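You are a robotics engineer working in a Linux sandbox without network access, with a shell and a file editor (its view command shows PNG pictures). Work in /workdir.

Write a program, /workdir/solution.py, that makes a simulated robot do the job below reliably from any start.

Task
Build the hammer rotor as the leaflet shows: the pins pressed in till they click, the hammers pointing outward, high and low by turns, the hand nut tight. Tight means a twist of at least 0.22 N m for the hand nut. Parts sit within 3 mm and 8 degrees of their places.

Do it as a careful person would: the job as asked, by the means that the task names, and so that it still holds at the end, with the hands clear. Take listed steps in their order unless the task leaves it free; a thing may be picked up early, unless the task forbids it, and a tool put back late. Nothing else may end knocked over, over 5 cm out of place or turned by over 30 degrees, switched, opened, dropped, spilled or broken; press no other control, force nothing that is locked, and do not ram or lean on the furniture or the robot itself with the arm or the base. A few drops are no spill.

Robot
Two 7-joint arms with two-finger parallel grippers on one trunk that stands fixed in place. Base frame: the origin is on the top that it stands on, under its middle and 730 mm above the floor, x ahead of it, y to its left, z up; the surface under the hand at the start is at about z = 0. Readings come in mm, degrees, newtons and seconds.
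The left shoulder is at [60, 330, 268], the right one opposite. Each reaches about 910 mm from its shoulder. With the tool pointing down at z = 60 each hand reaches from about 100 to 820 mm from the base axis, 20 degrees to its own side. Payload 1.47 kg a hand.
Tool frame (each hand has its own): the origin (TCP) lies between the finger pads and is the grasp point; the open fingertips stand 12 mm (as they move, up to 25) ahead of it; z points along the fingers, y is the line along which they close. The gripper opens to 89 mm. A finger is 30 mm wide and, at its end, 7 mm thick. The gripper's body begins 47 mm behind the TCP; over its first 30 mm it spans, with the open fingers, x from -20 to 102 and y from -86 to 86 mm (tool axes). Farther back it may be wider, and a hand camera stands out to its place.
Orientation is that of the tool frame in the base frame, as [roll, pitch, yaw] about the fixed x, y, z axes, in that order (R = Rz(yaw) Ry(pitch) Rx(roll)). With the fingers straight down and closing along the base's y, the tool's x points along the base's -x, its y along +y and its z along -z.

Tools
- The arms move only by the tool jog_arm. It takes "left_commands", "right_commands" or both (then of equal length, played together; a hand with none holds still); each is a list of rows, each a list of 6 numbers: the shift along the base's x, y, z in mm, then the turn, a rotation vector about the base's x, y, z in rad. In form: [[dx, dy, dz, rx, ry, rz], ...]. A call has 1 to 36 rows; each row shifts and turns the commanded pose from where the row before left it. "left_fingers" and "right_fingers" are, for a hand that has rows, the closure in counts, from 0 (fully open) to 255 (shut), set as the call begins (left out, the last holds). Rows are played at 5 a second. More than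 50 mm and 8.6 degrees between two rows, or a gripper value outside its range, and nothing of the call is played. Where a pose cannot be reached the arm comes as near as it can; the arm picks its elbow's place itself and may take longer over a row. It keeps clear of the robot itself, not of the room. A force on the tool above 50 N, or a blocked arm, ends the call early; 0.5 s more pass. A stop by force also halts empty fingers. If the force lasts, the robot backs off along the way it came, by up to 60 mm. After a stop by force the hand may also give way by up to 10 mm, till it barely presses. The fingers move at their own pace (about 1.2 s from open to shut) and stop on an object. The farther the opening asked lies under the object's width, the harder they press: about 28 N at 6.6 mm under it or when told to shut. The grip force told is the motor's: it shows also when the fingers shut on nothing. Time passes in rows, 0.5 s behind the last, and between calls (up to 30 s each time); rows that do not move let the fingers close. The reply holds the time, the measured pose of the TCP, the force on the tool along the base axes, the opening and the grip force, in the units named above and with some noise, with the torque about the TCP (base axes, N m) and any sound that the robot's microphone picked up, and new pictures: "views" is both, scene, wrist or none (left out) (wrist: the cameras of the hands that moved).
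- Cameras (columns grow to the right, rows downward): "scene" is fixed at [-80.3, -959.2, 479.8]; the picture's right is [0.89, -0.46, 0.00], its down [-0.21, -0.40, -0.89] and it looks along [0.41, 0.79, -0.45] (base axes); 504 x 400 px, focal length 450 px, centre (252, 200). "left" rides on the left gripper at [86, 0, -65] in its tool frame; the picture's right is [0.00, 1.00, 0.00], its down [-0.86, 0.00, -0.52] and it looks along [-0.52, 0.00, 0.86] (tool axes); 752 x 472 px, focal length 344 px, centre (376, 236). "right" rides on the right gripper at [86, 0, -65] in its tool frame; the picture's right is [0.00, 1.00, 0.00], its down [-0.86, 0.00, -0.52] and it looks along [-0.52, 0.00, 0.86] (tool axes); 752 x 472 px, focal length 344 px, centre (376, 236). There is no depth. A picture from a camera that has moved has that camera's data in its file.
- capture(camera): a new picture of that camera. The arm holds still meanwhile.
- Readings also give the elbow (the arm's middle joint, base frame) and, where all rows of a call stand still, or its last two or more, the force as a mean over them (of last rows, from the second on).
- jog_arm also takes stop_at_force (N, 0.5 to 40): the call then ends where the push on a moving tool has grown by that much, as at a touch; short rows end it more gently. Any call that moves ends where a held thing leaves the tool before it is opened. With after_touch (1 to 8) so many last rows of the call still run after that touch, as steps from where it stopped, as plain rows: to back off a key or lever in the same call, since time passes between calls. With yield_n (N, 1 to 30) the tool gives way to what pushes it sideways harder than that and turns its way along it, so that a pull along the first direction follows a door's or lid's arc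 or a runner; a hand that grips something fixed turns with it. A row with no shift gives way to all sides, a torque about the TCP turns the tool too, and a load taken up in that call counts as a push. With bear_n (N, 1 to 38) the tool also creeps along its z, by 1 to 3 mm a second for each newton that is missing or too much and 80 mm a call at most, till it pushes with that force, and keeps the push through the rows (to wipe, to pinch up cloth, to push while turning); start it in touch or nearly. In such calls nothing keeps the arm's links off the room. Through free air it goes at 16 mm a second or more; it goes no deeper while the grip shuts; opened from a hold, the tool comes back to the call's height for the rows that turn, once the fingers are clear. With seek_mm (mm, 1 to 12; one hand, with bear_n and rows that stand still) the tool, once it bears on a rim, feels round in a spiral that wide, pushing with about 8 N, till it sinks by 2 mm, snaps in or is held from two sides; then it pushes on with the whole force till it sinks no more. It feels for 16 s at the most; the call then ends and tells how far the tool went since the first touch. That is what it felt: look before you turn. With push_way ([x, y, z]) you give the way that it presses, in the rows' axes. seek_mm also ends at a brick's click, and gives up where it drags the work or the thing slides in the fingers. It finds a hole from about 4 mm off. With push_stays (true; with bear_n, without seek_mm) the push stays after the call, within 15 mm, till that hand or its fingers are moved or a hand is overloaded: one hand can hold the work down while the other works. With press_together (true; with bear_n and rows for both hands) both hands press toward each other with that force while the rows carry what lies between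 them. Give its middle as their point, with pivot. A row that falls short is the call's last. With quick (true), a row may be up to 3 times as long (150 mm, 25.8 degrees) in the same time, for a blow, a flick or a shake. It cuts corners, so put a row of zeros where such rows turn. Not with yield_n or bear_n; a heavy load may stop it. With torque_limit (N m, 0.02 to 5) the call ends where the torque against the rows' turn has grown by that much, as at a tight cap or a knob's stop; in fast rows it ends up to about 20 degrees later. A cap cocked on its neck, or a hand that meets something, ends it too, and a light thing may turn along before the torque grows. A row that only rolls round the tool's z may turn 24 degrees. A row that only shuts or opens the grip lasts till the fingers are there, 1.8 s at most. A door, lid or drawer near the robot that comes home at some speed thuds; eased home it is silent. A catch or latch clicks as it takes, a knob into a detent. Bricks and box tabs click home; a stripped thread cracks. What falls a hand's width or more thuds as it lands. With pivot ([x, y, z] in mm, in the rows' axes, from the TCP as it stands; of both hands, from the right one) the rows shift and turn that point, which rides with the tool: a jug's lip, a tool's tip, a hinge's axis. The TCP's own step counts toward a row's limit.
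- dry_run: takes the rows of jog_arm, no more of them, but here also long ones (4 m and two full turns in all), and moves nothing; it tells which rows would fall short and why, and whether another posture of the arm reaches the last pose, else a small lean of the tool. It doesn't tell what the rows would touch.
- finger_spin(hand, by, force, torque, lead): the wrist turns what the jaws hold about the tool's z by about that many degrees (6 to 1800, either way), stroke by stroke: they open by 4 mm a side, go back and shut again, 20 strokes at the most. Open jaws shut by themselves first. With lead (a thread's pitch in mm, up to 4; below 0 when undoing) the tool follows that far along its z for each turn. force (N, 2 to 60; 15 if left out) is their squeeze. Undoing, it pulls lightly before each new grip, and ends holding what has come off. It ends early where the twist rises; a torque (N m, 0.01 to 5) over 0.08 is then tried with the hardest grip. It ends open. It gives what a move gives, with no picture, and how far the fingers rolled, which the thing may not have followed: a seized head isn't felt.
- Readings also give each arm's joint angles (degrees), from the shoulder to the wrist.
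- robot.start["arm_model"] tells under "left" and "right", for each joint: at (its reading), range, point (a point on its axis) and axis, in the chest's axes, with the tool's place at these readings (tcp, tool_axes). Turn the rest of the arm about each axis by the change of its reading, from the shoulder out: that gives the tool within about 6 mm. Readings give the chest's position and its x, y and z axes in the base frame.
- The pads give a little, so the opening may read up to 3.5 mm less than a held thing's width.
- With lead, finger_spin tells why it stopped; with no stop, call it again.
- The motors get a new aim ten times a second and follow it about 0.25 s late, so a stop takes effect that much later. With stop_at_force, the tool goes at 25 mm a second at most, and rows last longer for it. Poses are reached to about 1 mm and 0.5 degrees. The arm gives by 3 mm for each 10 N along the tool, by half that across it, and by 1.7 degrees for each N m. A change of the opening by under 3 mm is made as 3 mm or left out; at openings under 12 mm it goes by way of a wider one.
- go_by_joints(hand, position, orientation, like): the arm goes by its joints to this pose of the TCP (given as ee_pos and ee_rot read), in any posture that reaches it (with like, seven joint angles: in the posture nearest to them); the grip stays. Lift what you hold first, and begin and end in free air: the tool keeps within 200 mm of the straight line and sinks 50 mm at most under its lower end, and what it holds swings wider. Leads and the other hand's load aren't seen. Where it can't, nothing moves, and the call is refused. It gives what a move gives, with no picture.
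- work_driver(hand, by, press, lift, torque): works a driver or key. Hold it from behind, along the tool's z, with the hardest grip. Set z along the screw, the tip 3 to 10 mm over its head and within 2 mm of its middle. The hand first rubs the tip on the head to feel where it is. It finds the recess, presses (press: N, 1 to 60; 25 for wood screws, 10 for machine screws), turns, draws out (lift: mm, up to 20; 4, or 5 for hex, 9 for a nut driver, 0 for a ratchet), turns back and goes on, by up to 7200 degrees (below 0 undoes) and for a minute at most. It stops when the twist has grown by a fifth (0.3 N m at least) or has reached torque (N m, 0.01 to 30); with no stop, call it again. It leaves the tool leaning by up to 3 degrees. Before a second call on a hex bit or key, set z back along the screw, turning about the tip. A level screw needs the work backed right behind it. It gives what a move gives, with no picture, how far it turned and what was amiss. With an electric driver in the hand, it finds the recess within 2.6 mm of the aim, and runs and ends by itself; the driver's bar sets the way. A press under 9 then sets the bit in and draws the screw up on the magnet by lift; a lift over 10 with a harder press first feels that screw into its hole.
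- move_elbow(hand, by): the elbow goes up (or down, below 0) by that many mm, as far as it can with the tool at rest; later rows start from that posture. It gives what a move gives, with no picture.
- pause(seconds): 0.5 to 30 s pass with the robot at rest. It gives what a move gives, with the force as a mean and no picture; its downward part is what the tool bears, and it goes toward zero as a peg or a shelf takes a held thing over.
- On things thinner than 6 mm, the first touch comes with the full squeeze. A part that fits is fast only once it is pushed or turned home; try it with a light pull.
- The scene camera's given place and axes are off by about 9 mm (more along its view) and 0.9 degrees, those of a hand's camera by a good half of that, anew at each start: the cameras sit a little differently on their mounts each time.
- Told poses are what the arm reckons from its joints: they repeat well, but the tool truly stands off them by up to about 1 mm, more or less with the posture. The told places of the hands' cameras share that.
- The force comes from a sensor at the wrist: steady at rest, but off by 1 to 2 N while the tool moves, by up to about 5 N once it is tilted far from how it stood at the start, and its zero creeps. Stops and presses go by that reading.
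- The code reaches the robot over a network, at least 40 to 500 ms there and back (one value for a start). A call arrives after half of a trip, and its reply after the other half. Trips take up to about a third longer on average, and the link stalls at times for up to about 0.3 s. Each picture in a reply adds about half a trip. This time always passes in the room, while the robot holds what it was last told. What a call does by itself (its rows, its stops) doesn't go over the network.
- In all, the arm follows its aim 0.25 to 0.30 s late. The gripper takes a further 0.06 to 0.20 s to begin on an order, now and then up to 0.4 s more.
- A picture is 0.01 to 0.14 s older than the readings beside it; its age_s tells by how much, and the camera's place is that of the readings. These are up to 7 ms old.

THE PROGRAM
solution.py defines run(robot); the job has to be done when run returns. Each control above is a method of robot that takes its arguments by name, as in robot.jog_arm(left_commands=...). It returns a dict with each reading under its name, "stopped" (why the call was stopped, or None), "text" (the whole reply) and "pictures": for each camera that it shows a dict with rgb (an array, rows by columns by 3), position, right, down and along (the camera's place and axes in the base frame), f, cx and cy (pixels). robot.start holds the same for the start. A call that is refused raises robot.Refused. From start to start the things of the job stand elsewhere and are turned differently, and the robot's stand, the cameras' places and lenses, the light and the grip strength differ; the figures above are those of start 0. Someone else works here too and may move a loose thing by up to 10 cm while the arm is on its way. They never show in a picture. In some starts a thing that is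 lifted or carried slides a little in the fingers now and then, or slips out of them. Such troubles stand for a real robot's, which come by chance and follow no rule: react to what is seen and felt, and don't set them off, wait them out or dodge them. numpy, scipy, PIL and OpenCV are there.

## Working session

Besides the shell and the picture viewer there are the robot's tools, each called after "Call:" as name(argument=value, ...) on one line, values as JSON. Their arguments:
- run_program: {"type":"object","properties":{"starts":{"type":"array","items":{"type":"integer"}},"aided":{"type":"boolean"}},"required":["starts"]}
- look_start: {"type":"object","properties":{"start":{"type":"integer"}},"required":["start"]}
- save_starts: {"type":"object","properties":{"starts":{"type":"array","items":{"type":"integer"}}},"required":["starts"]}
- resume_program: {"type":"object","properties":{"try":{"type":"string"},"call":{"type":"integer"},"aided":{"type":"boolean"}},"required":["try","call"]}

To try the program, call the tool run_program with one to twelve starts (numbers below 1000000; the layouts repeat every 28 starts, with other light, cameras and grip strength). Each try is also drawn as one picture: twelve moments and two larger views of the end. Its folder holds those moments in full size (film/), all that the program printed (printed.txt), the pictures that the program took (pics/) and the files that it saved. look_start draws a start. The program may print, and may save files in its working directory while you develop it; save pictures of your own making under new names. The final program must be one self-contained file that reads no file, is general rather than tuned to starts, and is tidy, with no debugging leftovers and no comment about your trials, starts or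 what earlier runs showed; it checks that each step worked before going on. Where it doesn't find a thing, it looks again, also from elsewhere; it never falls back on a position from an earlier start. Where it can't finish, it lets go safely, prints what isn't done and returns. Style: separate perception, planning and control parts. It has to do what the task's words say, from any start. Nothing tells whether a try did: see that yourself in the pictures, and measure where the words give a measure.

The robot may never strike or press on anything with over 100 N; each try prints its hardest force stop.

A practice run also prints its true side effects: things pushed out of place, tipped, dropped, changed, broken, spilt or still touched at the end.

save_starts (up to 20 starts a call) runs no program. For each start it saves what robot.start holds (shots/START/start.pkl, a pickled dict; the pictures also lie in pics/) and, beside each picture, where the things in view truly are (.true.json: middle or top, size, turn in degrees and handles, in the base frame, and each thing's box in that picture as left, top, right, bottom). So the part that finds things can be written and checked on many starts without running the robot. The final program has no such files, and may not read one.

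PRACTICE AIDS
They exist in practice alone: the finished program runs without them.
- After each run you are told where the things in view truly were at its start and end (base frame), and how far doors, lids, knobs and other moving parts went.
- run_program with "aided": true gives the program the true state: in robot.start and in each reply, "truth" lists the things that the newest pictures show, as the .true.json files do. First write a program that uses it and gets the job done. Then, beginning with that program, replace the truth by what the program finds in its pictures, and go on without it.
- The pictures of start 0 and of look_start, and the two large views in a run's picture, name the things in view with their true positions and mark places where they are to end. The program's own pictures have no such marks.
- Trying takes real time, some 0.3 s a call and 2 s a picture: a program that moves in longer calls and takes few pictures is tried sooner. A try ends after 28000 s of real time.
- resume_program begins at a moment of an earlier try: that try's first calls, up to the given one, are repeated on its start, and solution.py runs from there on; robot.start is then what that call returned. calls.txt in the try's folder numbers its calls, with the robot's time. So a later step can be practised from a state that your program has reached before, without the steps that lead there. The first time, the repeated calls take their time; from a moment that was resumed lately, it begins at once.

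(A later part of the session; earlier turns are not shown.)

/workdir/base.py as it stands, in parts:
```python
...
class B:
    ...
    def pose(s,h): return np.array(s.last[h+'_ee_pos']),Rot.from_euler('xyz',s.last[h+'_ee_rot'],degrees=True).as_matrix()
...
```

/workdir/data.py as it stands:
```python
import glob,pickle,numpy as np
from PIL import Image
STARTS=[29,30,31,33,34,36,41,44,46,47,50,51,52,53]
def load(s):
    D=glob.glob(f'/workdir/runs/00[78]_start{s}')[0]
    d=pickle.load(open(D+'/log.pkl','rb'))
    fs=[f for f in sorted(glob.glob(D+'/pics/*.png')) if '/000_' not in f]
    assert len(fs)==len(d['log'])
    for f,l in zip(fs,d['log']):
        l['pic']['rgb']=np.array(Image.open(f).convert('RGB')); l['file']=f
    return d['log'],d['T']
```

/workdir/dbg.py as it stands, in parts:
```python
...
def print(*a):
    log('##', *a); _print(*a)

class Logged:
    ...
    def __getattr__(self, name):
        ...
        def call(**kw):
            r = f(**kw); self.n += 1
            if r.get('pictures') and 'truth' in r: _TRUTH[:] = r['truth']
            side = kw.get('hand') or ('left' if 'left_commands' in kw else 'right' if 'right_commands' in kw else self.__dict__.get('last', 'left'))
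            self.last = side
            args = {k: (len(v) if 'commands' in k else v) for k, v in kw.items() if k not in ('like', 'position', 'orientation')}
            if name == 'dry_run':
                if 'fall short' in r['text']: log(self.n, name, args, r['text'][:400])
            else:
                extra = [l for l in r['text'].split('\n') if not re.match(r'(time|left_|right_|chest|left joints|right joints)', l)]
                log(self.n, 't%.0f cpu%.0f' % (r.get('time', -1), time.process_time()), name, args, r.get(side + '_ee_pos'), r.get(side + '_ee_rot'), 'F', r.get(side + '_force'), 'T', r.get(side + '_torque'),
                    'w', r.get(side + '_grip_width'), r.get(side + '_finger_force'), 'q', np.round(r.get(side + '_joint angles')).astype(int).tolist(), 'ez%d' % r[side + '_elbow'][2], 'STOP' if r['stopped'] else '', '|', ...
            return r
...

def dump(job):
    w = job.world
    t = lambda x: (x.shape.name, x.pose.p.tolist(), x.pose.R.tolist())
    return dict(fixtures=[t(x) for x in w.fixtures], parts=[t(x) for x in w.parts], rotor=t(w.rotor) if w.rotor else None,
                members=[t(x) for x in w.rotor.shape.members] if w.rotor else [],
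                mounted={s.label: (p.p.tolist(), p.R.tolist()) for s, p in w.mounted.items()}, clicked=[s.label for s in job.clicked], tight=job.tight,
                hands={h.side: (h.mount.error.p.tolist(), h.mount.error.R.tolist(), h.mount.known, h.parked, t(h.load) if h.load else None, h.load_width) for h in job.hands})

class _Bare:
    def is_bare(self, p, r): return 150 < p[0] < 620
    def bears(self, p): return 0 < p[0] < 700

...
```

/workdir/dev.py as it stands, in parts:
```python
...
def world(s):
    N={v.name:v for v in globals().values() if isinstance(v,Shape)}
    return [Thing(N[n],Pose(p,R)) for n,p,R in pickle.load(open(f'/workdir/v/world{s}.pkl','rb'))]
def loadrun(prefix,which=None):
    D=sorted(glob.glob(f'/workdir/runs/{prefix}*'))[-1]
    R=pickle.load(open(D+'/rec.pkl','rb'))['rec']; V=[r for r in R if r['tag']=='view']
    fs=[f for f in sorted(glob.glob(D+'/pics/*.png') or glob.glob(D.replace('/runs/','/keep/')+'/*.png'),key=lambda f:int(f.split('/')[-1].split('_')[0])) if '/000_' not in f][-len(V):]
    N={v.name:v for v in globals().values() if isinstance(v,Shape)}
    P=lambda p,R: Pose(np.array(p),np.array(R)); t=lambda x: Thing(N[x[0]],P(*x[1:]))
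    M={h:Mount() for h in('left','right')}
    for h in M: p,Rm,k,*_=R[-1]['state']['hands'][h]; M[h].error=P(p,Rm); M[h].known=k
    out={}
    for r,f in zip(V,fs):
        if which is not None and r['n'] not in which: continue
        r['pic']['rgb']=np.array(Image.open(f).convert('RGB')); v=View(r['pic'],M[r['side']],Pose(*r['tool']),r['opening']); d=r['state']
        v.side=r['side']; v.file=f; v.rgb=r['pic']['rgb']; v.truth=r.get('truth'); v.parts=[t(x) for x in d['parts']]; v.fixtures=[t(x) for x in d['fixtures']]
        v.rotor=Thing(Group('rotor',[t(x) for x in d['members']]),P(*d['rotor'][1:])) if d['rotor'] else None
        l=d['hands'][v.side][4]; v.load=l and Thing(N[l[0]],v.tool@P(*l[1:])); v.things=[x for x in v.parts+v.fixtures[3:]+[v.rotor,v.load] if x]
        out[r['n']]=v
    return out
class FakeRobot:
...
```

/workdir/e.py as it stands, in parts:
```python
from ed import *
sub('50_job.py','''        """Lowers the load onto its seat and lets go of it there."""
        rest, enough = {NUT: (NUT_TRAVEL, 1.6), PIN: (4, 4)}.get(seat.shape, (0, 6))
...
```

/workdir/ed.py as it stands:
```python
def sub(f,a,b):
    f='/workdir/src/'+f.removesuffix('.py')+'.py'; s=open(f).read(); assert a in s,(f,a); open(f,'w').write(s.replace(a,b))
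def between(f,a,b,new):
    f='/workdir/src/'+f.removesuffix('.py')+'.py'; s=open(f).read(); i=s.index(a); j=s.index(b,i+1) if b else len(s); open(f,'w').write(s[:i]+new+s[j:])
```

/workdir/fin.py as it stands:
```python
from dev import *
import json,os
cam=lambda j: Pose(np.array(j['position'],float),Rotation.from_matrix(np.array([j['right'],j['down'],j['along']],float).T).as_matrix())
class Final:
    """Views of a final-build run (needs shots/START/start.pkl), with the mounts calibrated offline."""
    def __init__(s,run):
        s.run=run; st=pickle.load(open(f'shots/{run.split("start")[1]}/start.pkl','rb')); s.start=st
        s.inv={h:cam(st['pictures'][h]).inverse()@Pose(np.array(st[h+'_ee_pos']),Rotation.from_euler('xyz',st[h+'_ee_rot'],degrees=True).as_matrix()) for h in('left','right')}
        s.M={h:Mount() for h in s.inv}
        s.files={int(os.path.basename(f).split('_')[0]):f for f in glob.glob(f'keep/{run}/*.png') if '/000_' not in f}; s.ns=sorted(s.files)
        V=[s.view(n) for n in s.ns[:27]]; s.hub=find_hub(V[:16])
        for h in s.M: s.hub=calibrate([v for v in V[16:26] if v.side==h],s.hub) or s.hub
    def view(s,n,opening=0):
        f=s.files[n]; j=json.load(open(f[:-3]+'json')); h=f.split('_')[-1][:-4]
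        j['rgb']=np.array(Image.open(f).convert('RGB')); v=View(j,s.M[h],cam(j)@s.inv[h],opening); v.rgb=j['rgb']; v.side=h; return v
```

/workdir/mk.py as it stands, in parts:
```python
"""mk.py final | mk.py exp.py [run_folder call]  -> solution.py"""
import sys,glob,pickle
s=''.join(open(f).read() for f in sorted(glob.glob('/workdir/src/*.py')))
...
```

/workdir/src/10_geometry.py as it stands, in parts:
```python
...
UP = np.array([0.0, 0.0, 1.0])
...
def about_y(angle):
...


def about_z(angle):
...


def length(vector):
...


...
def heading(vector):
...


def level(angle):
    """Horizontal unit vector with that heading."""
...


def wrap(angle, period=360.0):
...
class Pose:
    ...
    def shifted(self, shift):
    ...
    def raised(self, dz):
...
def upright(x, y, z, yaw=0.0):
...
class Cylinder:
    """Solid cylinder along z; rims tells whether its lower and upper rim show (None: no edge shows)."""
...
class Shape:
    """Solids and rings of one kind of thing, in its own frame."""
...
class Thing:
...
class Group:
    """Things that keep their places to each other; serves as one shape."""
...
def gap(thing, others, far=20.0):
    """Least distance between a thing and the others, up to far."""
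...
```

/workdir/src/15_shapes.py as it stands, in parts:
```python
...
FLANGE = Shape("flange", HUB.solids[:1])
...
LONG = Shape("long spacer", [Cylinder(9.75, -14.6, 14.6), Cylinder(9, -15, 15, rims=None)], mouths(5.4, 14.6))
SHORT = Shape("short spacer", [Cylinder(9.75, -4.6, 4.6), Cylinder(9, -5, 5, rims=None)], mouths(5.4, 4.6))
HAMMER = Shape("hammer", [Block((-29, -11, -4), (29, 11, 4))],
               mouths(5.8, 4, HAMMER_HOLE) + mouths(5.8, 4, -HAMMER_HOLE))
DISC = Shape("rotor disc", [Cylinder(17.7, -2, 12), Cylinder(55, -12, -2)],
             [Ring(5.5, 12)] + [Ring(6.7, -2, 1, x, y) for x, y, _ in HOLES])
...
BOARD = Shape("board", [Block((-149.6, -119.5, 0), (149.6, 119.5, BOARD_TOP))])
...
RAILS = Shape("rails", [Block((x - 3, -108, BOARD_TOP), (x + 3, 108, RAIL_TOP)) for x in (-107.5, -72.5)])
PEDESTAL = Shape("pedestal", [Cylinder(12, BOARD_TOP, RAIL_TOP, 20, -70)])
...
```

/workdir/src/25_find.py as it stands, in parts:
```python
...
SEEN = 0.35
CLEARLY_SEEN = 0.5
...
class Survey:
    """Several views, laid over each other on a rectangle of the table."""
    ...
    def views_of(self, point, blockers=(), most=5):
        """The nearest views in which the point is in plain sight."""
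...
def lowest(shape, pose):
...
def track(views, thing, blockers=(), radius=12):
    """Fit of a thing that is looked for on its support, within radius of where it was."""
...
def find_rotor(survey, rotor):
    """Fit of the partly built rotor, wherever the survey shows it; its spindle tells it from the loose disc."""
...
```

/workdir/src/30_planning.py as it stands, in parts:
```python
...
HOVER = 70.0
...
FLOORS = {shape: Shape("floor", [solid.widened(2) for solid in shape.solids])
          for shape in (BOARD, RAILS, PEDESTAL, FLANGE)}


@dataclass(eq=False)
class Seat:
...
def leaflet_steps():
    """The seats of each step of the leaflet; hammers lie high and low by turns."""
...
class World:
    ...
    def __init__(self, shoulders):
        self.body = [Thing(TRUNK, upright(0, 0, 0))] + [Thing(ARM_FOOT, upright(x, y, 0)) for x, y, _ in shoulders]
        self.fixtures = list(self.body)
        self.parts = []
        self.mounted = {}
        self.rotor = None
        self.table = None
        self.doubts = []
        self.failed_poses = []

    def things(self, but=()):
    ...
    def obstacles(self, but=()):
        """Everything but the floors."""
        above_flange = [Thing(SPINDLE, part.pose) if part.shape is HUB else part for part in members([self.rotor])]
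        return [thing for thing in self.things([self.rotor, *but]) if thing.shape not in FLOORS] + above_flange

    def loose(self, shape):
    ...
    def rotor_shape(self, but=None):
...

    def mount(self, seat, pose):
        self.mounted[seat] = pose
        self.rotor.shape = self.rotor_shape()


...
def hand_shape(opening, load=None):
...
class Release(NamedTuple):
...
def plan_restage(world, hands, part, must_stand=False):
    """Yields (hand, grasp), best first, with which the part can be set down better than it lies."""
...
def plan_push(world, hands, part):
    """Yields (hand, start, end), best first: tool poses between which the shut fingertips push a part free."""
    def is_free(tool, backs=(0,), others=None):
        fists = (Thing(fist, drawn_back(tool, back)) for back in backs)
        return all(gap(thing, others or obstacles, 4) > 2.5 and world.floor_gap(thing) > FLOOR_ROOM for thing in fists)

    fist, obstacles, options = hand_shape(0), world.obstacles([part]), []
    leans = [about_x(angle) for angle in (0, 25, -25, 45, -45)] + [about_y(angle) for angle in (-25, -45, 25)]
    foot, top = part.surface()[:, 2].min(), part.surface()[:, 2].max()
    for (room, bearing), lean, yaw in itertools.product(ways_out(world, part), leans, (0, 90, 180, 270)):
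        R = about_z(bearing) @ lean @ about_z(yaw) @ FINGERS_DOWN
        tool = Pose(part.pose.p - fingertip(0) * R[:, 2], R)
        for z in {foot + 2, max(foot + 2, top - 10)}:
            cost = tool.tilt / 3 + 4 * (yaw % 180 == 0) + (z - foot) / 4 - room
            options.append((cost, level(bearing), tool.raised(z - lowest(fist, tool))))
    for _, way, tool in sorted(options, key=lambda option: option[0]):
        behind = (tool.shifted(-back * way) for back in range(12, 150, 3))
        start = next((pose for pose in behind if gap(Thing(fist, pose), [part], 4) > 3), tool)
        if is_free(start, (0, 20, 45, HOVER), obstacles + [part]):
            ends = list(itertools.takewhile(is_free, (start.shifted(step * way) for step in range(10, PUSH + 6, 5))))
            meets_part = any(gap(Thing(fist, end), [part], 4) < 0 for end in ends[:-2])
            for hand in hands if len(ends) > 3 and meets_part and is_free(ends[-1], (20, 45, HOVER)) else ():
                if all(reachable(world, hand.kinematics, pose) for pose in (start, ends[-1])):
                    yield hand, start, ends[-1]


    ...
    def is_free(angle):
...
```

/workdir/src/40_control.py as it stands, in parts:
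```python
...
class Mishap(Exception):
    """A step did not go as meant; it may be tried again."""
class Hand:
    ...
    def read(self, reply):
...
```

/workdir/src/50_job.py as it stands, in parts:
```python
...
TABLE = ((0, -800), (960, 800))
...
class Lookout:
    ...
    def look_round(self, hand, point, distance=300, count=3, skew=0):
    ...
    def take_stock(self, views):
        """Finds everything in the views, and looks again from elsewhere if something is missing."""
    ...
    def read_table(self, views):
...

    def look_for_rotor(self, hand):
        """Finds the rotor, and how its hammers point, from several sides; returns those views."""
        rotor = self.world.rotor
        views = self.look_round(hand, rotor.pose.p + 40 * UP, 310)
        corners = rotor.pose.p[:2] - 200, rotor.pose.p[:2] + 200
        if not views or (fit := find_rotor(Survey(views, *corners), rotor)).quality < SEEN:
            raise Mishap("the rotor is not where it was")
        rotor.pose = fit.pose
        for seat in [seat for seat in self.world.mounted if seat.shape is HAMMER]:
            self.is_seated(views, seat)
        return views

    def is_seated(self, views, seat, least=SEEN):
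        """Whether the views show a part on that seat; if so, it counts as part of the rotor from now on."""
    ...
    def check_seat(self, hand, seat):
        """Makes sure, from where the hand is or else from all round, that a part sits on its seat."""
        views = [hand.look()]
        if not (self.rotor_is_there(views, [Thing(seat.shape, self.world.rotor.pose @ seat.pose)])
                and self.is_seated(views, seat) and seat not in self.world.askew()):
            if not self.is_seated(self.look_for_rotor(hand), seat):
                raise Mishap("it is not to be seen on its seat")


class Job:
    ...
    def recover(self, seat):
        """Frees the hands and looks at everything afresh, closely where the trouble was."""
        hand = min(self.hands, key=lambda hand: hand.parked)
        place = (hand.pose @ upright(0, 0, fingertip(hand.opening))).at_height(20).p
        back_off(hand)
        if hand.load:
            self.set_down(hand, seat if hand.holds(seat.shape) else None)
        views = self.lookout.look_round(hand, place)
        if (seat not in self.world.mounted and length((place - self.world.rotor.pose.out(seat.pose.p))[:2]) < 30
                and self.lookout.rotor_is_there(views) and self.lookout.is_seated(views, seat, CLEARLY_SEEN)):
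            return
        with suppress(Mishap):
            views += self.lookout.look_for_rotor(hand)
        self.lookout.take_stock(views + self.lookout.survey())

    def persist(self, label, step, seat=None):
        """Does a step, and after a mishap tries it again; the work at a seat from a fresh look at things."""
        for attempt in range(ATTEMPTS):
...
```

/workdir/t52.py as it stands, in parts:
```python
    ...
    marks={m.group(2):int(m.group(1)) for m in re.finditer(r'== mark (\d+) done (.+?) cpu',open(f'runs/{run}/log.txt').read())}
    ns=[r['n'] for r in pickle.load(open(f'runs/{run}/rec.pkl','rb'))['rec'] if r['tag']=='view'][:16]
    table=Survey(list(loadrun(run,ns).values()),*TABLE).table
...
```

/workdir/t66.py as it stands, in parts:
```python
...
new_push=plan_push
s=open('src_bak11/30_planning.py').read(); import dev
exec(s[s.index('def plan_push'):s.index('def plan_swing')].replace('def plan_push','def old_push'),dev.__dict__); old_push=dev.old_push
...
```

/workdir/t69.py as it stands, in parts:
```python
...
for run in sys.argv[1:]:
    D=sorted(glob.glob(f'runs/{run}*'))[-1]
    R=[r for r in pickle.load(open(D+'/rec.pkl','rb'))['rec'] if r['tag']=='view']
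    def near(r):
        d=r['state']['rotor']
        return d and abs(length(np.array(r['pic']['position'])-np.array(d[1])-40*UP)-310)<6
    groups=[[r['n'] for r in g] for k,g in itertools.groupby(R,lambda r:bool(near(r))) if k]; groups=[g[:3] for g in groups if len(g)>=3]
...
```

```bash
cd /workdir && cat t63.py; cat > e33.py <<'E'
from ed import *
sub('30_planning.py','''          for shape in (BOARD, RAILS, PEDESTAL, FLANGE)}
''','''          for shape in (BOARD, RAILS, PEDESTAL, FLANGE)}
# The space round the foot of an arm into which the robot does not let its fingers.
KEEP_OUT = Shape("keep out", [Cylinder(73.5, 0, 32)])
''')
sub('30_planning.py','''        self.fixtures = list(self.body)
''','''        self.keep_out = [Thing(KEEP_OUT, upright(x, y, 0)) for x, y, _ in shoulders]
        self.fixtures = list(self.body)
''')
sub('30_planning.py','''        return [thing for thing in self.things([self.rotor, *but]) if thing.shape not in FLOORS] + above_flange
''','''        others = [thing for thing in self.things([self.rotor, *but]) if thing.shape not in FLOORS]
        return others + above_flange + self.keep_out
''')
sub('30_planning.py','''    def mount(self, seat, pose):
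''','''    def rotor_with(self, seat):
        parts = [*self.rotor_shape(but=seat).members, Thing(seat.shape, seat.pose)]
        return Thing(Group("rotor", parts), self.rotor.pose)

    def mount(self, seat, pose):
''')
sub('30_planning.py','''            meets_part = any(gap(Thing(fist, end), [part], 4) < 0 for end in ends[:-2])
            for hand in hands if len(ends) > 3 and meets_part and is_free(ends[-1], (20, 45, HOVER)) else ():
''','''            for hand in hands if len(ends) > 3 and helps(ends) and is_free(ends[-1], (20, 45, HOVER)) else ():
''')
sub('30_planning.py','''    fist, obstacles, options = hand_shape(0), world.obstacles([part]), []
''','''    def helps(way):
        """Whether the fingertips meet the part on that way, and leave it with no less room."""
        touch = next((tool for tool in way[:-2] if gap(Thing(fist, tool), [part], 4) < 0), None)
        pushed = touch and Thing(part.shape, part.pose.shifted(way[-1].p - touch.p))
        return pushed and gap(pushed, obstacles, 40) > gap(part, obstacles, 40) - 0.5

    fist, obstacles, options = hand_shape(0), world.obstacles([part]), []
''')
between('50_job.py','''    def look_for_rotor(self, hand):''','''        for seat in [seat for seat in self.world.mounted if seat.shape is HAMMER]:''','''    def look_for_rotor(self, hand, newest=None):
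        """Finds the rotor, and how its hammers point, from several sides; returns those views.

        The newest seat may or may not hold its part.
        """
        rotor = self.world.rotor
        views = self.look_round(hand, rotor.pose.p + 40 * UP, 310)
        if not views:
            raise Mishap(f"the {hand.side} camera cannot be brought to the rotor")
        survey = Survey(views, rotor.pose.p[:2] - 200, rotor.pose.p[:2] + 200)
        guesses = [rotor, self.world.rotor_with(newest)] if newest else [rotor]
        fit = max((find_rotor(survey, guess) for guess in guesses), key=lambda fit: fit.quality)
        if fit.quality < SEEN:
            raise Mishap("the rotor is not where it was")
        rotor.pose = fit.pose
''')
sub('50_job.py','self.is_seated(self.look_for_rotor(hand), seat)','self.is_seated(self.look_for_rotor(hand, seat), seat)')
between('50_job.py','''        if (seat not in self.world.mounted and length((place -''','''        self.lookout.take_stock(views + self.lookout.survey())''','''        with suppress(Mishap):
            all_round = self.lookout.look_for_rotor(hand, seat)
            if seat not in self.world.mounted and self.lookout.is_seated(all_round, seat, CLEARLY_SEEN):
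                return
            views += all_round
''')
E
PYTHONPATH=. python3 e33.py; sed -n '/^class Group/,/^def gap/p' src/10_geometry.py; sed -n '/^class Pose/,/def out/p' src/10_geometry.py;  sed -n '/^def reach_in/,/^def lower_onto/p' src/40_control.py
```

```text
from t60 import *
S=np.arange(-27,14,0.5); A=[]
for d,v in held():
    st=v.load.pose; sh=np.array([ring_shade([v],st@upright(0,0,s)) for s in S])
    true={('282',116):-18.5,('347',178):-7}.get((d['run'][-3:],d['n']),-0.5)
    A.append((sh[abs(S-true)<2.6].max(),sh[S>true+4].max(),sh[S<true-4].max(),v.tool.tilt))
A=np.array(A)
for m in (A[:,3]<15,A[:,3]>15):
  for k,name in enumerate(('ring','body','background')): print(name,np.percentile(A[m,k],[0,2,10,50,90,98,100]))
print(np.sort(A[:,0]/A[:,2])[:8])
class Group:
    """Things that keep their places to each other; serves as one shape."""

    def __init__(self, name, members):
        self.name, self.members = name, list(members)
        self.surface = np.vstack([member.surface() for member in self.members])
        self.extent = np.linalg.norm(self.surface, axis=1).max()

    def hides(self, points, eye):
        return np.any([member.hides(points, eye) for member in self.members], axis=0)

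    def edges(self, eye):
        points, tangents = [], []
        for member in self.members:
            local, tangent = member.shape.edges(member.pose.into(eye))
            points.append(member.pose.out(local))
            tangents.append(tangent @ member.pose.R.T)
        points, tangents = np.vstack(points), np.vstack(tangents)
        keep = ~self.hides(points, eye)
        return points[keep], tangents[keep]

    def distance(self, points):
        return np.min([member.distance(points) for member in self.members], axis=0)


def gap(thing, others, far=20.0):
class Pose:
    p: np.ndarray
    R: np.ndarray

    def __matmul__(self, other):
        return Pose(self.p + self.R @ other.p, self.R @ other.R)

    def inverse(self):
        return Pose(-self.R.T @ self.p, self.R.T)

    def out(self, points):
def reach_in(hand, tool):
    """Feels its way to a tool pose with the fingers open."""
    if hand.feel_to(tool, 6):
        if length(hand.pose.p - tool.p) > 2.5:
            raise Mishap("the fingers met something on their way in")
        hand.move(hand.aim.raised(FLOOR_ROOM))


def close_on(hand, width):
    """Closes the fingers on a thing of that width."""
    opening = hand.opening
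    hand.set_opening(0)
    if not width - 3.5 < (found := hand.opening) < width + 2:
        hand.set_opening(opening)
        raise Mishap(f"the fingers closed to {found:.0f} mm instead of {width:.0f} mm")


def release(hand, back):
    """Opens the fingers a little and draws them back along the tool by so far."""
    hand.load = None
    hand.set_opening(max(hand.opening, hand.load_width) + 10)
    hand.move(drawn_back(hand.aim, back), 15)


def back_off(hand):
    """Lets go of anything but a load, and lifts the hand clear of the work."""
    if hand.grips and not hand.load:
        hand.set_opening(hand.opening + 10)
    if hand.pose.p[2] < (height := overhead(hand_shape(hand.opening, hand.load), hand.pose)):
        hand.feel_to(hand.aim.at_height(height), 15, 25)


def touch_down(hand, tool, force):
    """Lowers the load to a tool pose until it touches, the last bit gently; a spacer slides that bit by itself."""
    if hand.holds(SHORT, LONG):
        hand.feel_to(tool.raised(1.5), force, 12)
    elif hand.above(tool) < 4 or not hand.feel_to(tool.raised(3), force, 12):
        hand.feel_to(tool.raised(-6), force, 6)


def peck(hand, tool, entry):
    """Tries the places round a tool pose, one by one, until the load passes the entry so far above it."""
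    for shift in circle(2.5, 6)[0]:
        hand.move(hand.aim.at_height(tool.p[2] + entry + 4))
        hand.move(tool.shifted(shift).raised(entry + 4))
        touch_down(hand, tool.shifted(shift), 5)
        if not hand.load or hand.heard_click or hand.above(tool) < entry - 3:
            return


def lower_onto(hand, tool, entry, enough, aside=0.0):
```

```bash
cd /workdir && cat > t72.py <<'E'
from t67 import *
job.lookout.look_round=lambda *a,**k: V
t=time.time(); views=job.lookout.look_for_rotor(job.hands[0],seat); print(time.time()-t,w.rotor.pose.p,w.rotor.pose.yaw,job.lookout.is_seated(views,seat,CLEARLY_SEEN),[round(wrap(p.yaw-s.pose.yaw),1) for s,p in w.mounted.items() if s.shape is HAMMER])
views=job.lookout.look_for_rotor(job.hands[0]);print([round(wrap(p.yaw-s.pose.yaw),1) for s,p in w.mounted.items() if s.shape is HAMMER])
E
cat > t73.py <<'E'
from dev import *
seats=[s for st in leaflet_steps() for s in st]
for run in sys.argv[1:]:
    D=sorted(glob.glob(f'runs/{run}*'))[-1]
    R=[r for r in pickle.load(open(D+'/rec.pkl','rb'))['rec'] if r['tag']=='view']
    def near(r):
        d=r['state']['rotor']
        return d and abs(length(np.array(r['pic']['position'])-np.array(d[1])-40*UP)-310)<6
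    groups=[[r['n'] for r in g] for k,g in itertools.groupby(R,lambda r:bool(near(r))) if k]; groups=[g[:3] for g in groups if len(g)>=3]
    out=[]; done=set()
    for g in groups[:12]:
        V=list(loadrun(run,g).values()); rotor=V[0].rotor; k=len(rotor.shape.members)-1
        if k>=len(seats) or k in done: continue
        done.add(k); s=seats[k]; S=Survey(V,rotor.pose.p[:2]-200,rotor.pose.p[:2]+200); M=rotor.shape.members
        a,b,c=(find_rotor(S,Thing(Group('rotor',m),rotor.pose)) for m in (M,M+[Thing(s.shape,s.pose)],M[:max(len(M)-1,1)]))
        d=lambda f:'%d%s'%(100*f.quality,'' if length(f.pose.p-a.pose.p)<1 and abs(wrap(f.pose.yaw-rotor.pose.yaw))<20 else '(!%.0f,%d)'%(length(f.pose.p-a.pose.p),wrap(f.pose.yaw-rotor.pose.yaw)))
        out.append('%s %s +%s -%s'%(s.label.replace(' spacer',''),d(a),d(b),d(c)))
    print(run,' | '.join(out),flush=True)
E
python3 t72.py; ls -d keep/035* | xargs -n1 basename | xargs -P2 -n6 timeout 520 python3 t73.py
```

```text
[440.26 -74.15   0.  ] 45.47326838456099
46 [440.48 -73.03   0.  ] 46.46010952114416 0.3808362234412503 872
136 [440.53 -73.11   0.  ] 136.5308875416557 0.34001620316854475 832
6.18536639213562 [440.64 -72.4    0.  ] 46.24385557812129 True [0.0, -4.4, 1.4, 2.2]
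[1.3, -4.3, 1.5, 2.1]
035_start324 pin 1 68 +57 -68 | lower 3 58 +54 -56 | upper 3 56 +54 -55 | rotor disc 49 +35 -49
035_start330 pin 1 74 +63(!0,89) -74 | pin 4 55 +49 -56 | lower 3 63 +58 -60 | hammer 2 53 +46 -51 | upper 1 53 +51 -51
035_start331 pin 1 60 +51(!0,-89) -60 | pin 2 71 +61 -69 | lower 3 61 +57 -58 | washer 55 +52 -26
035_start332 hammer 3 64 +57 -60 | upper 2 60 +58 -57 | upper 3 63 +62 -63
035_start325 pin 1 73 +62(!0,-179) -73 | pin 3 65 +59 -70(!0,90) | pin 4 63 +57 -67(!0,90) | upper 4 52 +50(!1,-179) -52(!1,-179) | upper 1 49 +48 -49
035_start333 pin 1 69 +58 -69 | lower 2 62 +58 -64 | lower 1 62 +56 -61 | hammer 2 63 +55 -61(!0,179) | hammer 3 61 +60 -57 | washer 55 +51 -25 | hand nut 64 +60 -64
035_start326 pin 2 69 +59 -71 | pin 4 66 +58 -65 | hammer 3 58 +53 -55 | upper 4 63 +60 -61 | upper 1 63 +61 -61 | upper 3 63 +61 -63 | washer 61 +58 -29 | hand nut 69 +65 -69
035_start334 pin 2 70 +61 -68 | pin 3 68 +58 -68 | hammer 4 58 +51 -53 | hammer 1 62 +55 -58 | hammer 3 62 +55 -58 | hand nut 55 +51 -55
035_start327 pin 1 70 +59(!0,-89) -70 | hammer 4 57 +51 -55 | upper 2 65 +62 -61 | washer 59 +56 -27 | hand nut 67 +64 -67
035_start335 lower 4 59 +56 -59 | lower 1 62 +56 -60 | upper 1 64 +61 -62 | rotor disc 61 +47 -61 | washer 61 +58 -28
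035_start328 pin 3 60 +54 -61 | pin 4 59(!0,-90) +56 -60(!0,-90) | upper 2 56 +52 -53 | upper 1 53 +52 -52 | washer 55 +52 -27 | hand nut 65 +61 -65
035_start329 hammer 1 55 +48 -51 | hammer 3 52 +53 -49 | upper 4 56 +54 -55 | upper 1 62 +60 -61 | rotor disc 54 +41 -54 | washer 58 +55 -27
```

```bash
cd /workdir && PYTHONPATH=. python3 -c "
from ed import *
sub('25_find.py','rotor.pose.yaw)) / 9000','rotor.pose.yaw)) / 1500')"
(timeout 500 python3 t73.py 035_start328 035_start325 &  
cat > t74.py <<'E'
from t71 import *
for r,b,tilt,sh in ((88.6,-24,0,SHORT),(85.7,-11,0,SHORT),(76,-5,0,SHORT),(76,-50,0,SHORT),(94,3,0,SHORT),(80,20,90,SHORT),(80,-30,90,LONG),(80,-10,0,LONG),(100,0,0,SHORT)):
    pose=Pose(np.array([60,330,0])+r*level(b),about_z(b+70)@about_y(tilt)); pose=pose.raised(-lowest(sh,pose)); p=Thing(sh,pose); w.parts=[p]; t=time.time()
    if gap(p,w.things())<-.5: continue
    o=[(h.side[0],round(g.tool.tilt),round(heading(-g.tool.R[:,2])),round(g.cost)) for h,g in itertools.islice(plan_restage(w,job.hands,p),5)]
    q=not o and next(plan_push(w,job.hands,p),None)
    print(r,b,tilt,sh.name,o,q and (q[0].side,q[1].p,q[2].p,q[1].tilt),round(time.time()-t),flush=True)
E
timeout 500 python3 t74.py; wait)
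```

```text
88.6 -24 0 short spacer [] ('right', array([143.22, 262.29,  27.25]), array([152.28, 296.1 ,  27.25]), 25.000000000000004) 18
035_start328 pin 3 60 +54 -61 | pin 4 56 +56 -58 | upper 2 56 +52 -53 | upper 1 53 +52 -52 | washer 55 +52 -27 | hand nut 65 +61 -65
85.7 -11 0 short spacer [] None 16
76 -5 0 short spacer [] None 17
035_start325 pin 1 73 +59 -73 | pin 3 65 +59 -64 | pin 4 63 +57 -64 | upper 4 52 +50 -51 | upper 1 49 +48 -49
76 -50 0 short spacer [] None 19
94 3 0 short spacer [] None 4
80 20 90 short spacer [] None 6
```

```bash
cd /workdir && cat > e34.py <<'E'
from ed import *
sub('30_planning.py','Cylinder(73.5, 0, 32)','Cylinder(71, 0, 32)')
sub('30_planning.py','''        for z in {foot + 2, max(foot + 2, top - 10)}:
            cost = tool.tilt / 3 + 4 * (yaw % 180 == 0) + (z - foot) / 4 - room
            options.append((cost, level(bearing), tool.raised(z - lowest(fist, tool))))
''','''        for z, aside in itertools.product({foot + 2, max(foot + 2, top - 10)}, (0, 3, -3)):
            cost = tool.tilt / 3 + 4 * (yaw % 180 == 0) + (z - foot) / 4 + abs(aside) - room
            shift = aside * level(bearing + 90) + (z - lowest(fist, tool)) * UP
            options.append((cost, level(bearing), tool.shifted(shift)))
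''')
E
PYTHONPATH=. python3 e34.py
cat > t74.py <<'E'
from t71 import *
C=((88.6,-24,0,SHORT),(85.7,-11,0,SHORT),(76,-5,0,SHORT),(76,-50,0,SHORT),(80,-50,0,SHORT),(81,0,0,SHORT),(94,3,0,SHORT),(90,3,0,SHORT),(80,20,90,SHORT),(82,-30,90,LONG),(80,-10,0,LONG),(90,-10,0,LONG),(97,-20,0,SHORT),(92,-60,0,SHORT))
for r,b,tilt,sh in C[int(sys.argv[1])::2]:
    pose=Pose(np.array([60,330,0])+r*level(b),about_z(b+80)@about_y(tilt)); pose=pose.raised(-lowest(sh,pose)); p=Thing(sh,pose); w.parts=[p]; t=time.time()
    if gap(p,w.things())<-.5: print('skip',r,b); continue
    o=[(h.side[0],round(g.tool.tilt),round(heading(-g.tool.R[:,2])),round(g.cost)) for h,g in itertools.islice(plan_restage(w,job.hands,p),5)]
    q=not o and [(q[0].side[0],round(heading(q[2].p-q[1].p)),round(length(q[2].p-q[1].p)),round(q[1].tilt)) for q in itertools.islice(plan_push(w,job.hands,p),8)]
    print(r,b,tilt,sh.name,o,q,round(time.time()-t),flush=True)
E
timeout 550 python3 t74.py 0 & timeout 550 python3 t74.py 1; wait
```

```text
85.7 -11 0 short spacer [] [('r', -90, 55, 25), ('r', -90, 55, 25)] 16
88.6 -24 0 short spacer [] [('r', -90, 55, 25), ('r', -90, 55, 25), ('r', 75, 40, 25), ('r', 75, 45, 25), ('r', 75, 45, 45)] 19
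76 -5 0 short spacer [] [] 18
76 -50 0 short spacer [] [] 23
81 0 0 short spacer [] [] 18
80 -50 0 short spacer [] [('l', 30, 25, 45), ('l', 30, 25, 45), ('l', 30, 25, 45), ('l', 30, 25, 45)] 24
90 3 0 short spacer [] [] 8
94 3 0 short spacer [('l', 30, 0, 26), ('l', 35, 0, 28), ('r', 30, 0, 26)] False 4
80 20 90 short spacer [] [('l', -60, 30, 45), ('l', -60, 30, 45), ('l', -60, 40, 45), ('l', -60, 40, 45), ('l', -60, 25, 45), ('l', -60, 25, 45), ('l', -60, 35, 45), ('l', -60, 35, 45)] 10
skip 82 -30
skip 90 -10
92 -60 0 short spacer [('r', 10, -75, 20), ('r', 15, -60, 23), ('r', 10, -60, 17), ('r', 10, -45, 20), ('r', 10, -30, 26)] False 12
skip 80 -10
97 -20 0 short spacer [('r', 15, -15, 22), ('l', 35, -15, 23), ('r', 20, -15, 24), ('r', 35, -15, 23), ('l', 30, -15, 25)] False 5
```

```bash
cd /workdir && cat > mkrec.py <<'E'
"""mkrec.py run call n_mounted first_pic last_pic unparked_side : writes runs/<run>/rec.pkl for resuming a final-build run"""
from fin import *
run,call,k,lo,hi,side=sys.argv[1],*map(int,sys.argv[2:6]),sys.argv[6]
F=Final(run); job=Job(FakeRobot(F.start)); w=job.world
for h in job.hands: h.mount=F.M[h.side]; h.parked=h.side!=side
w.rotor=Thing(w.rotor_shape(),F.hub); job.lookout.read_table([F.view(n) for n in F.ns[:16]])
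for s in job.seats[:k]: w.mount(s,s.pose)
job.clicked=set(job.seats[:min(k,4)])
V=[F.view(n) for n in F.ns if lo<=n<=hi]; S=Survey(V,*TABLE); vs=S.views_of(w.rotor.pose.p+40*UP,most=3)
G=w.rotor_with(job.seats[k]) if job.seats[k].shape is DISC else w.rotor
w.rotor.pose=max((track(vs,Thing(G.shape,F.hub@upright(0,0,0,q))) for q in (0,90,180,270)),key=lambda f:f.quality).pose
job.lookout.read_table(V)
src=open('dbg.py').read(); exec(src[src.index('def dump'):src.index('class _Bare')])
print(w.rotor.pose.p,w.rotor.pose.yaw,[(p.shape.name,p.pose.p.round().tolist()) for p in w.parts])
pickle.dump(dict(rec=[dict(n=call,tag='',state=dump(job))],start={k:v for k,v in F.start.items() if k!='pictures'}),open(f'runs/{run}/rec.pkl','wb'))
E
python3 mkrec.py 042_start355 586 15 574 644 left & python3 mkrec.py 042_start350 535 16 580 660 right; wait
cat > p10.py <<'E'
def main(job):
    try:
        seat = next(s for s in job.seats if s not in job.world.mounted)
        job.persist(seat.label, job.fill, seat)
        print('done', seat.label)
    except Mishap as m:
        print(m)
E
python3 mk.py p10.py 042_start355 586; cat lg
```

```text
[ 409.64 -100.85    0.  ] 72.75115433250107 [('washer', [344.0, -424.0, 17.0]), ('hand nut', [426.0, -450.0, 16.0]), ('short spacer', [144.0, 313.0, 5.0]), ('rotor disc', [407.0, -265.0, 20.0])]
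[440.38 -72.62   0.  ] 46.14712971766005 [('washer', [384.0, -418.0, 17.0]), ('hand nut', [446.0, -476.0, 12.0])]
state 586 
#!/bin/bash
# lg [run-prefix] : compact log of a run (default newest)
d=$(ls -d /workdir/runs/${1}* | tail -1)
sed -E "s/ cpu[0-9]+//; s/'(left|right)_commands': /\1 /; s/'(left|right)_fingers': /f/; s/jog_arm //; s/ q \[[^]]*\]//; s/'//g; s/, / /g" $d/log.txt
```

Call:
resume_program(try="042_start355", call=586, aided=true)

```text
start 355: the program ran to its end; ended at 2354 s after 513 calls; force stops 0; side effects: none; picture: runs/047_start355/film.png
truly, at the start (base frame, mm): rotor hub middle [410.0, -100.0, 53.0], turned -107.0 degrees; mill hammer middle [230.0, -272.0, 19.0], turned 1.0 degrees; long spacer middle [460.0, 104.0, 10.0], turned 2.0 degrees; long spacer middle [489.0, 216.0, 10.0], turned -85.0 degrees; mill hammer middle [232.0, -328.0, 19.0], turned -2.0 degrees; mill hammer middle [233.0, -384.0, 19.0], turned 0.0 degrees; long spacer middle [451.0, 397.0, 10.0], turned 2.0 degrees; long spacer middle [438.0, 288.0, 23.0], turned 168.0 degrees; mill hammer middle [234.0, -440.0, 19.0], turned 3.0 degrees; rotor disc middle [407.0, -265.0, 20.0], turned 35.0 degrees; rotor washer middle [344.0, -423.0, 17.0], turned -89.0 degrees; hammer pin middle [400.0, 334.0, 43.0], turned -90.0 degrees; hammer pin middle [400.0, 278.0, 43.0], turned -90.0 degrees; hammer pin middle [400.0, 222.0, 43.0], turned -90.0 degrees; hammer pin middle [400.0, 166.0, 43.0], turned -90.0 degrees; hand nut middle [426.0, -449.0, 16.0], turned -116.0 degrees
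truly, at the end (base frame, mm): rotor hub middle [410.0, -100.0, 53.0], turned -107.0 degrees; short spacer middle [370.0, -88.0, 23.0], turned -20.0 degrees; mill hammer middle [353.0, -83.0, 31.0], turned 162.0 degrees; long spacer middle [397.0, -140.0, 33.0], turned -117.0 degrees; long spacer middle [369.0, -89.0, 54.0], turned -11.0 degrees; mill hammer middle [467.0, -119.0, 31.0], turned -18.0 degrees; short spacer middle [450.0, -113.0, 23.0], turned 36.0 degrees; short spacer middle [423.0, -60.0, 63.0], turned 70.0 degrees; mill hammer middle [429.0, -43.0, 51.0], turned 72.0 degrees; long spacer middle [451.0, -113.0, 54.0], turned 68.0 degrees; long spacer middle [423.0, -60.0, 33.0], turned -137.0 degrees; mill hammer middle [392.0, -157.0, 51.0], turned -107.0 degrees; short spacer middle [144.0, 313.0, 5.0], turned 141.0 degrees; rotor disc middle [407.0, -265.0, 20.0], turned 35.0 degrees; rotor washer middle [344.0, -423.0, 17.0], turned -89.0 degrees; hammer pin middle [450.0, -113.0, 41.0], turned -143.0 degrees
upper spacer 3: no short spacer can be reached
upper spacer 3: no short spacer can be reached
upper spacer 3: no short spacer can be reached
upper spacer 3: no short spacer can be reached
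upper spacer 3: no short spacer can be reached
upper spacer 3: no short spacer can be reached
upper spacer 3: no short spacer can be reached
upper spacer 3: no short spacer can be reached
Gave up at: upper spacer 3
```

```bash
cd /workdir && cp solution_042.txt solution.py; ./lg 047 | grep "dry_run\|# push\|# no plan\|# parts" | head -24 | cut -c1-250
```

```text
  # no plan upper spacer 3
  # push short spacer [144. 313.   5.] False
  # parts hand  426,-450,16 q0.78; rotor 407,-266,20 q0.72; short 145,312,5 q0.73; washe 344,-424,17 q0.81;
  # no plan upper spacer 3
  # push short spacer [145. 312.   5.] False
  # parts hand  426,-450,16 q0.83; rotor 407,-265,20 q0.72; short 144,312,5 q0.69; washe 344,-424,17 q0.84;
  # no plan upper spacer 3
733 dry_run {right 29} right hand would fall short: row 28 29 (row 28: the arm would meet the robots body; short by 20.0 mm and 0.0 degrees; no clear posture reaches the last pose from here; it does with the tool turned by [0.0 15.0 0.0] degrees abou
734 dry_run {right 29} right hand would fall short: row 28 29 (row 28: the arm would meet the robots body; short by 19.0 mm and 0.0 degrees; no clear posture reaches the last pose from here; it does with the tool turned by [0.0 15.0 0.0] degrees abou
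  # push short spacer [144. 312.   5.] False
  # parts hand  426,-450,16 q0.73; rotor 407,-265,20 q0.75; short 144,312,5 q0.69; washe 479,-122,15 T56 q0.38;
  # no plan upper spacer 3
  # push short spacer [144. 312.   5.] False
  # parts hand  426,-450,16 q0.79; rotor 407,-266,20 q0.72; short 145,312,5 q0.74; washe 344,-424,17 q0.78;
  # no plan upper spacer 3
  # push short spacer [145. 312.   5.] False
  # parts hand  426,-450,16 q0.83; rotor 407,-265,20 q0.72; short 144,312,5 q0.70; washe 344,-424,17 q0.83;
  # no plan upper spacer 3
  # push short spacer [144. 312.   5.] False
  # parts hand  426,-450,16 q0.80; rotor 407,-266,20 q0.71; short 145,312,5 q0.72; washe 344,-424,17 q0.80;
  # no plan upper spacer 3
  # push short spacer [145. 312.   5.] False
  # parts hand  426,-450,16 q0.85; rotor 407,-265,20 q0.72; short 144,313,5 q0.68; washe 344,-424,17 q0.82;
  # no plan upper spacer 3
```

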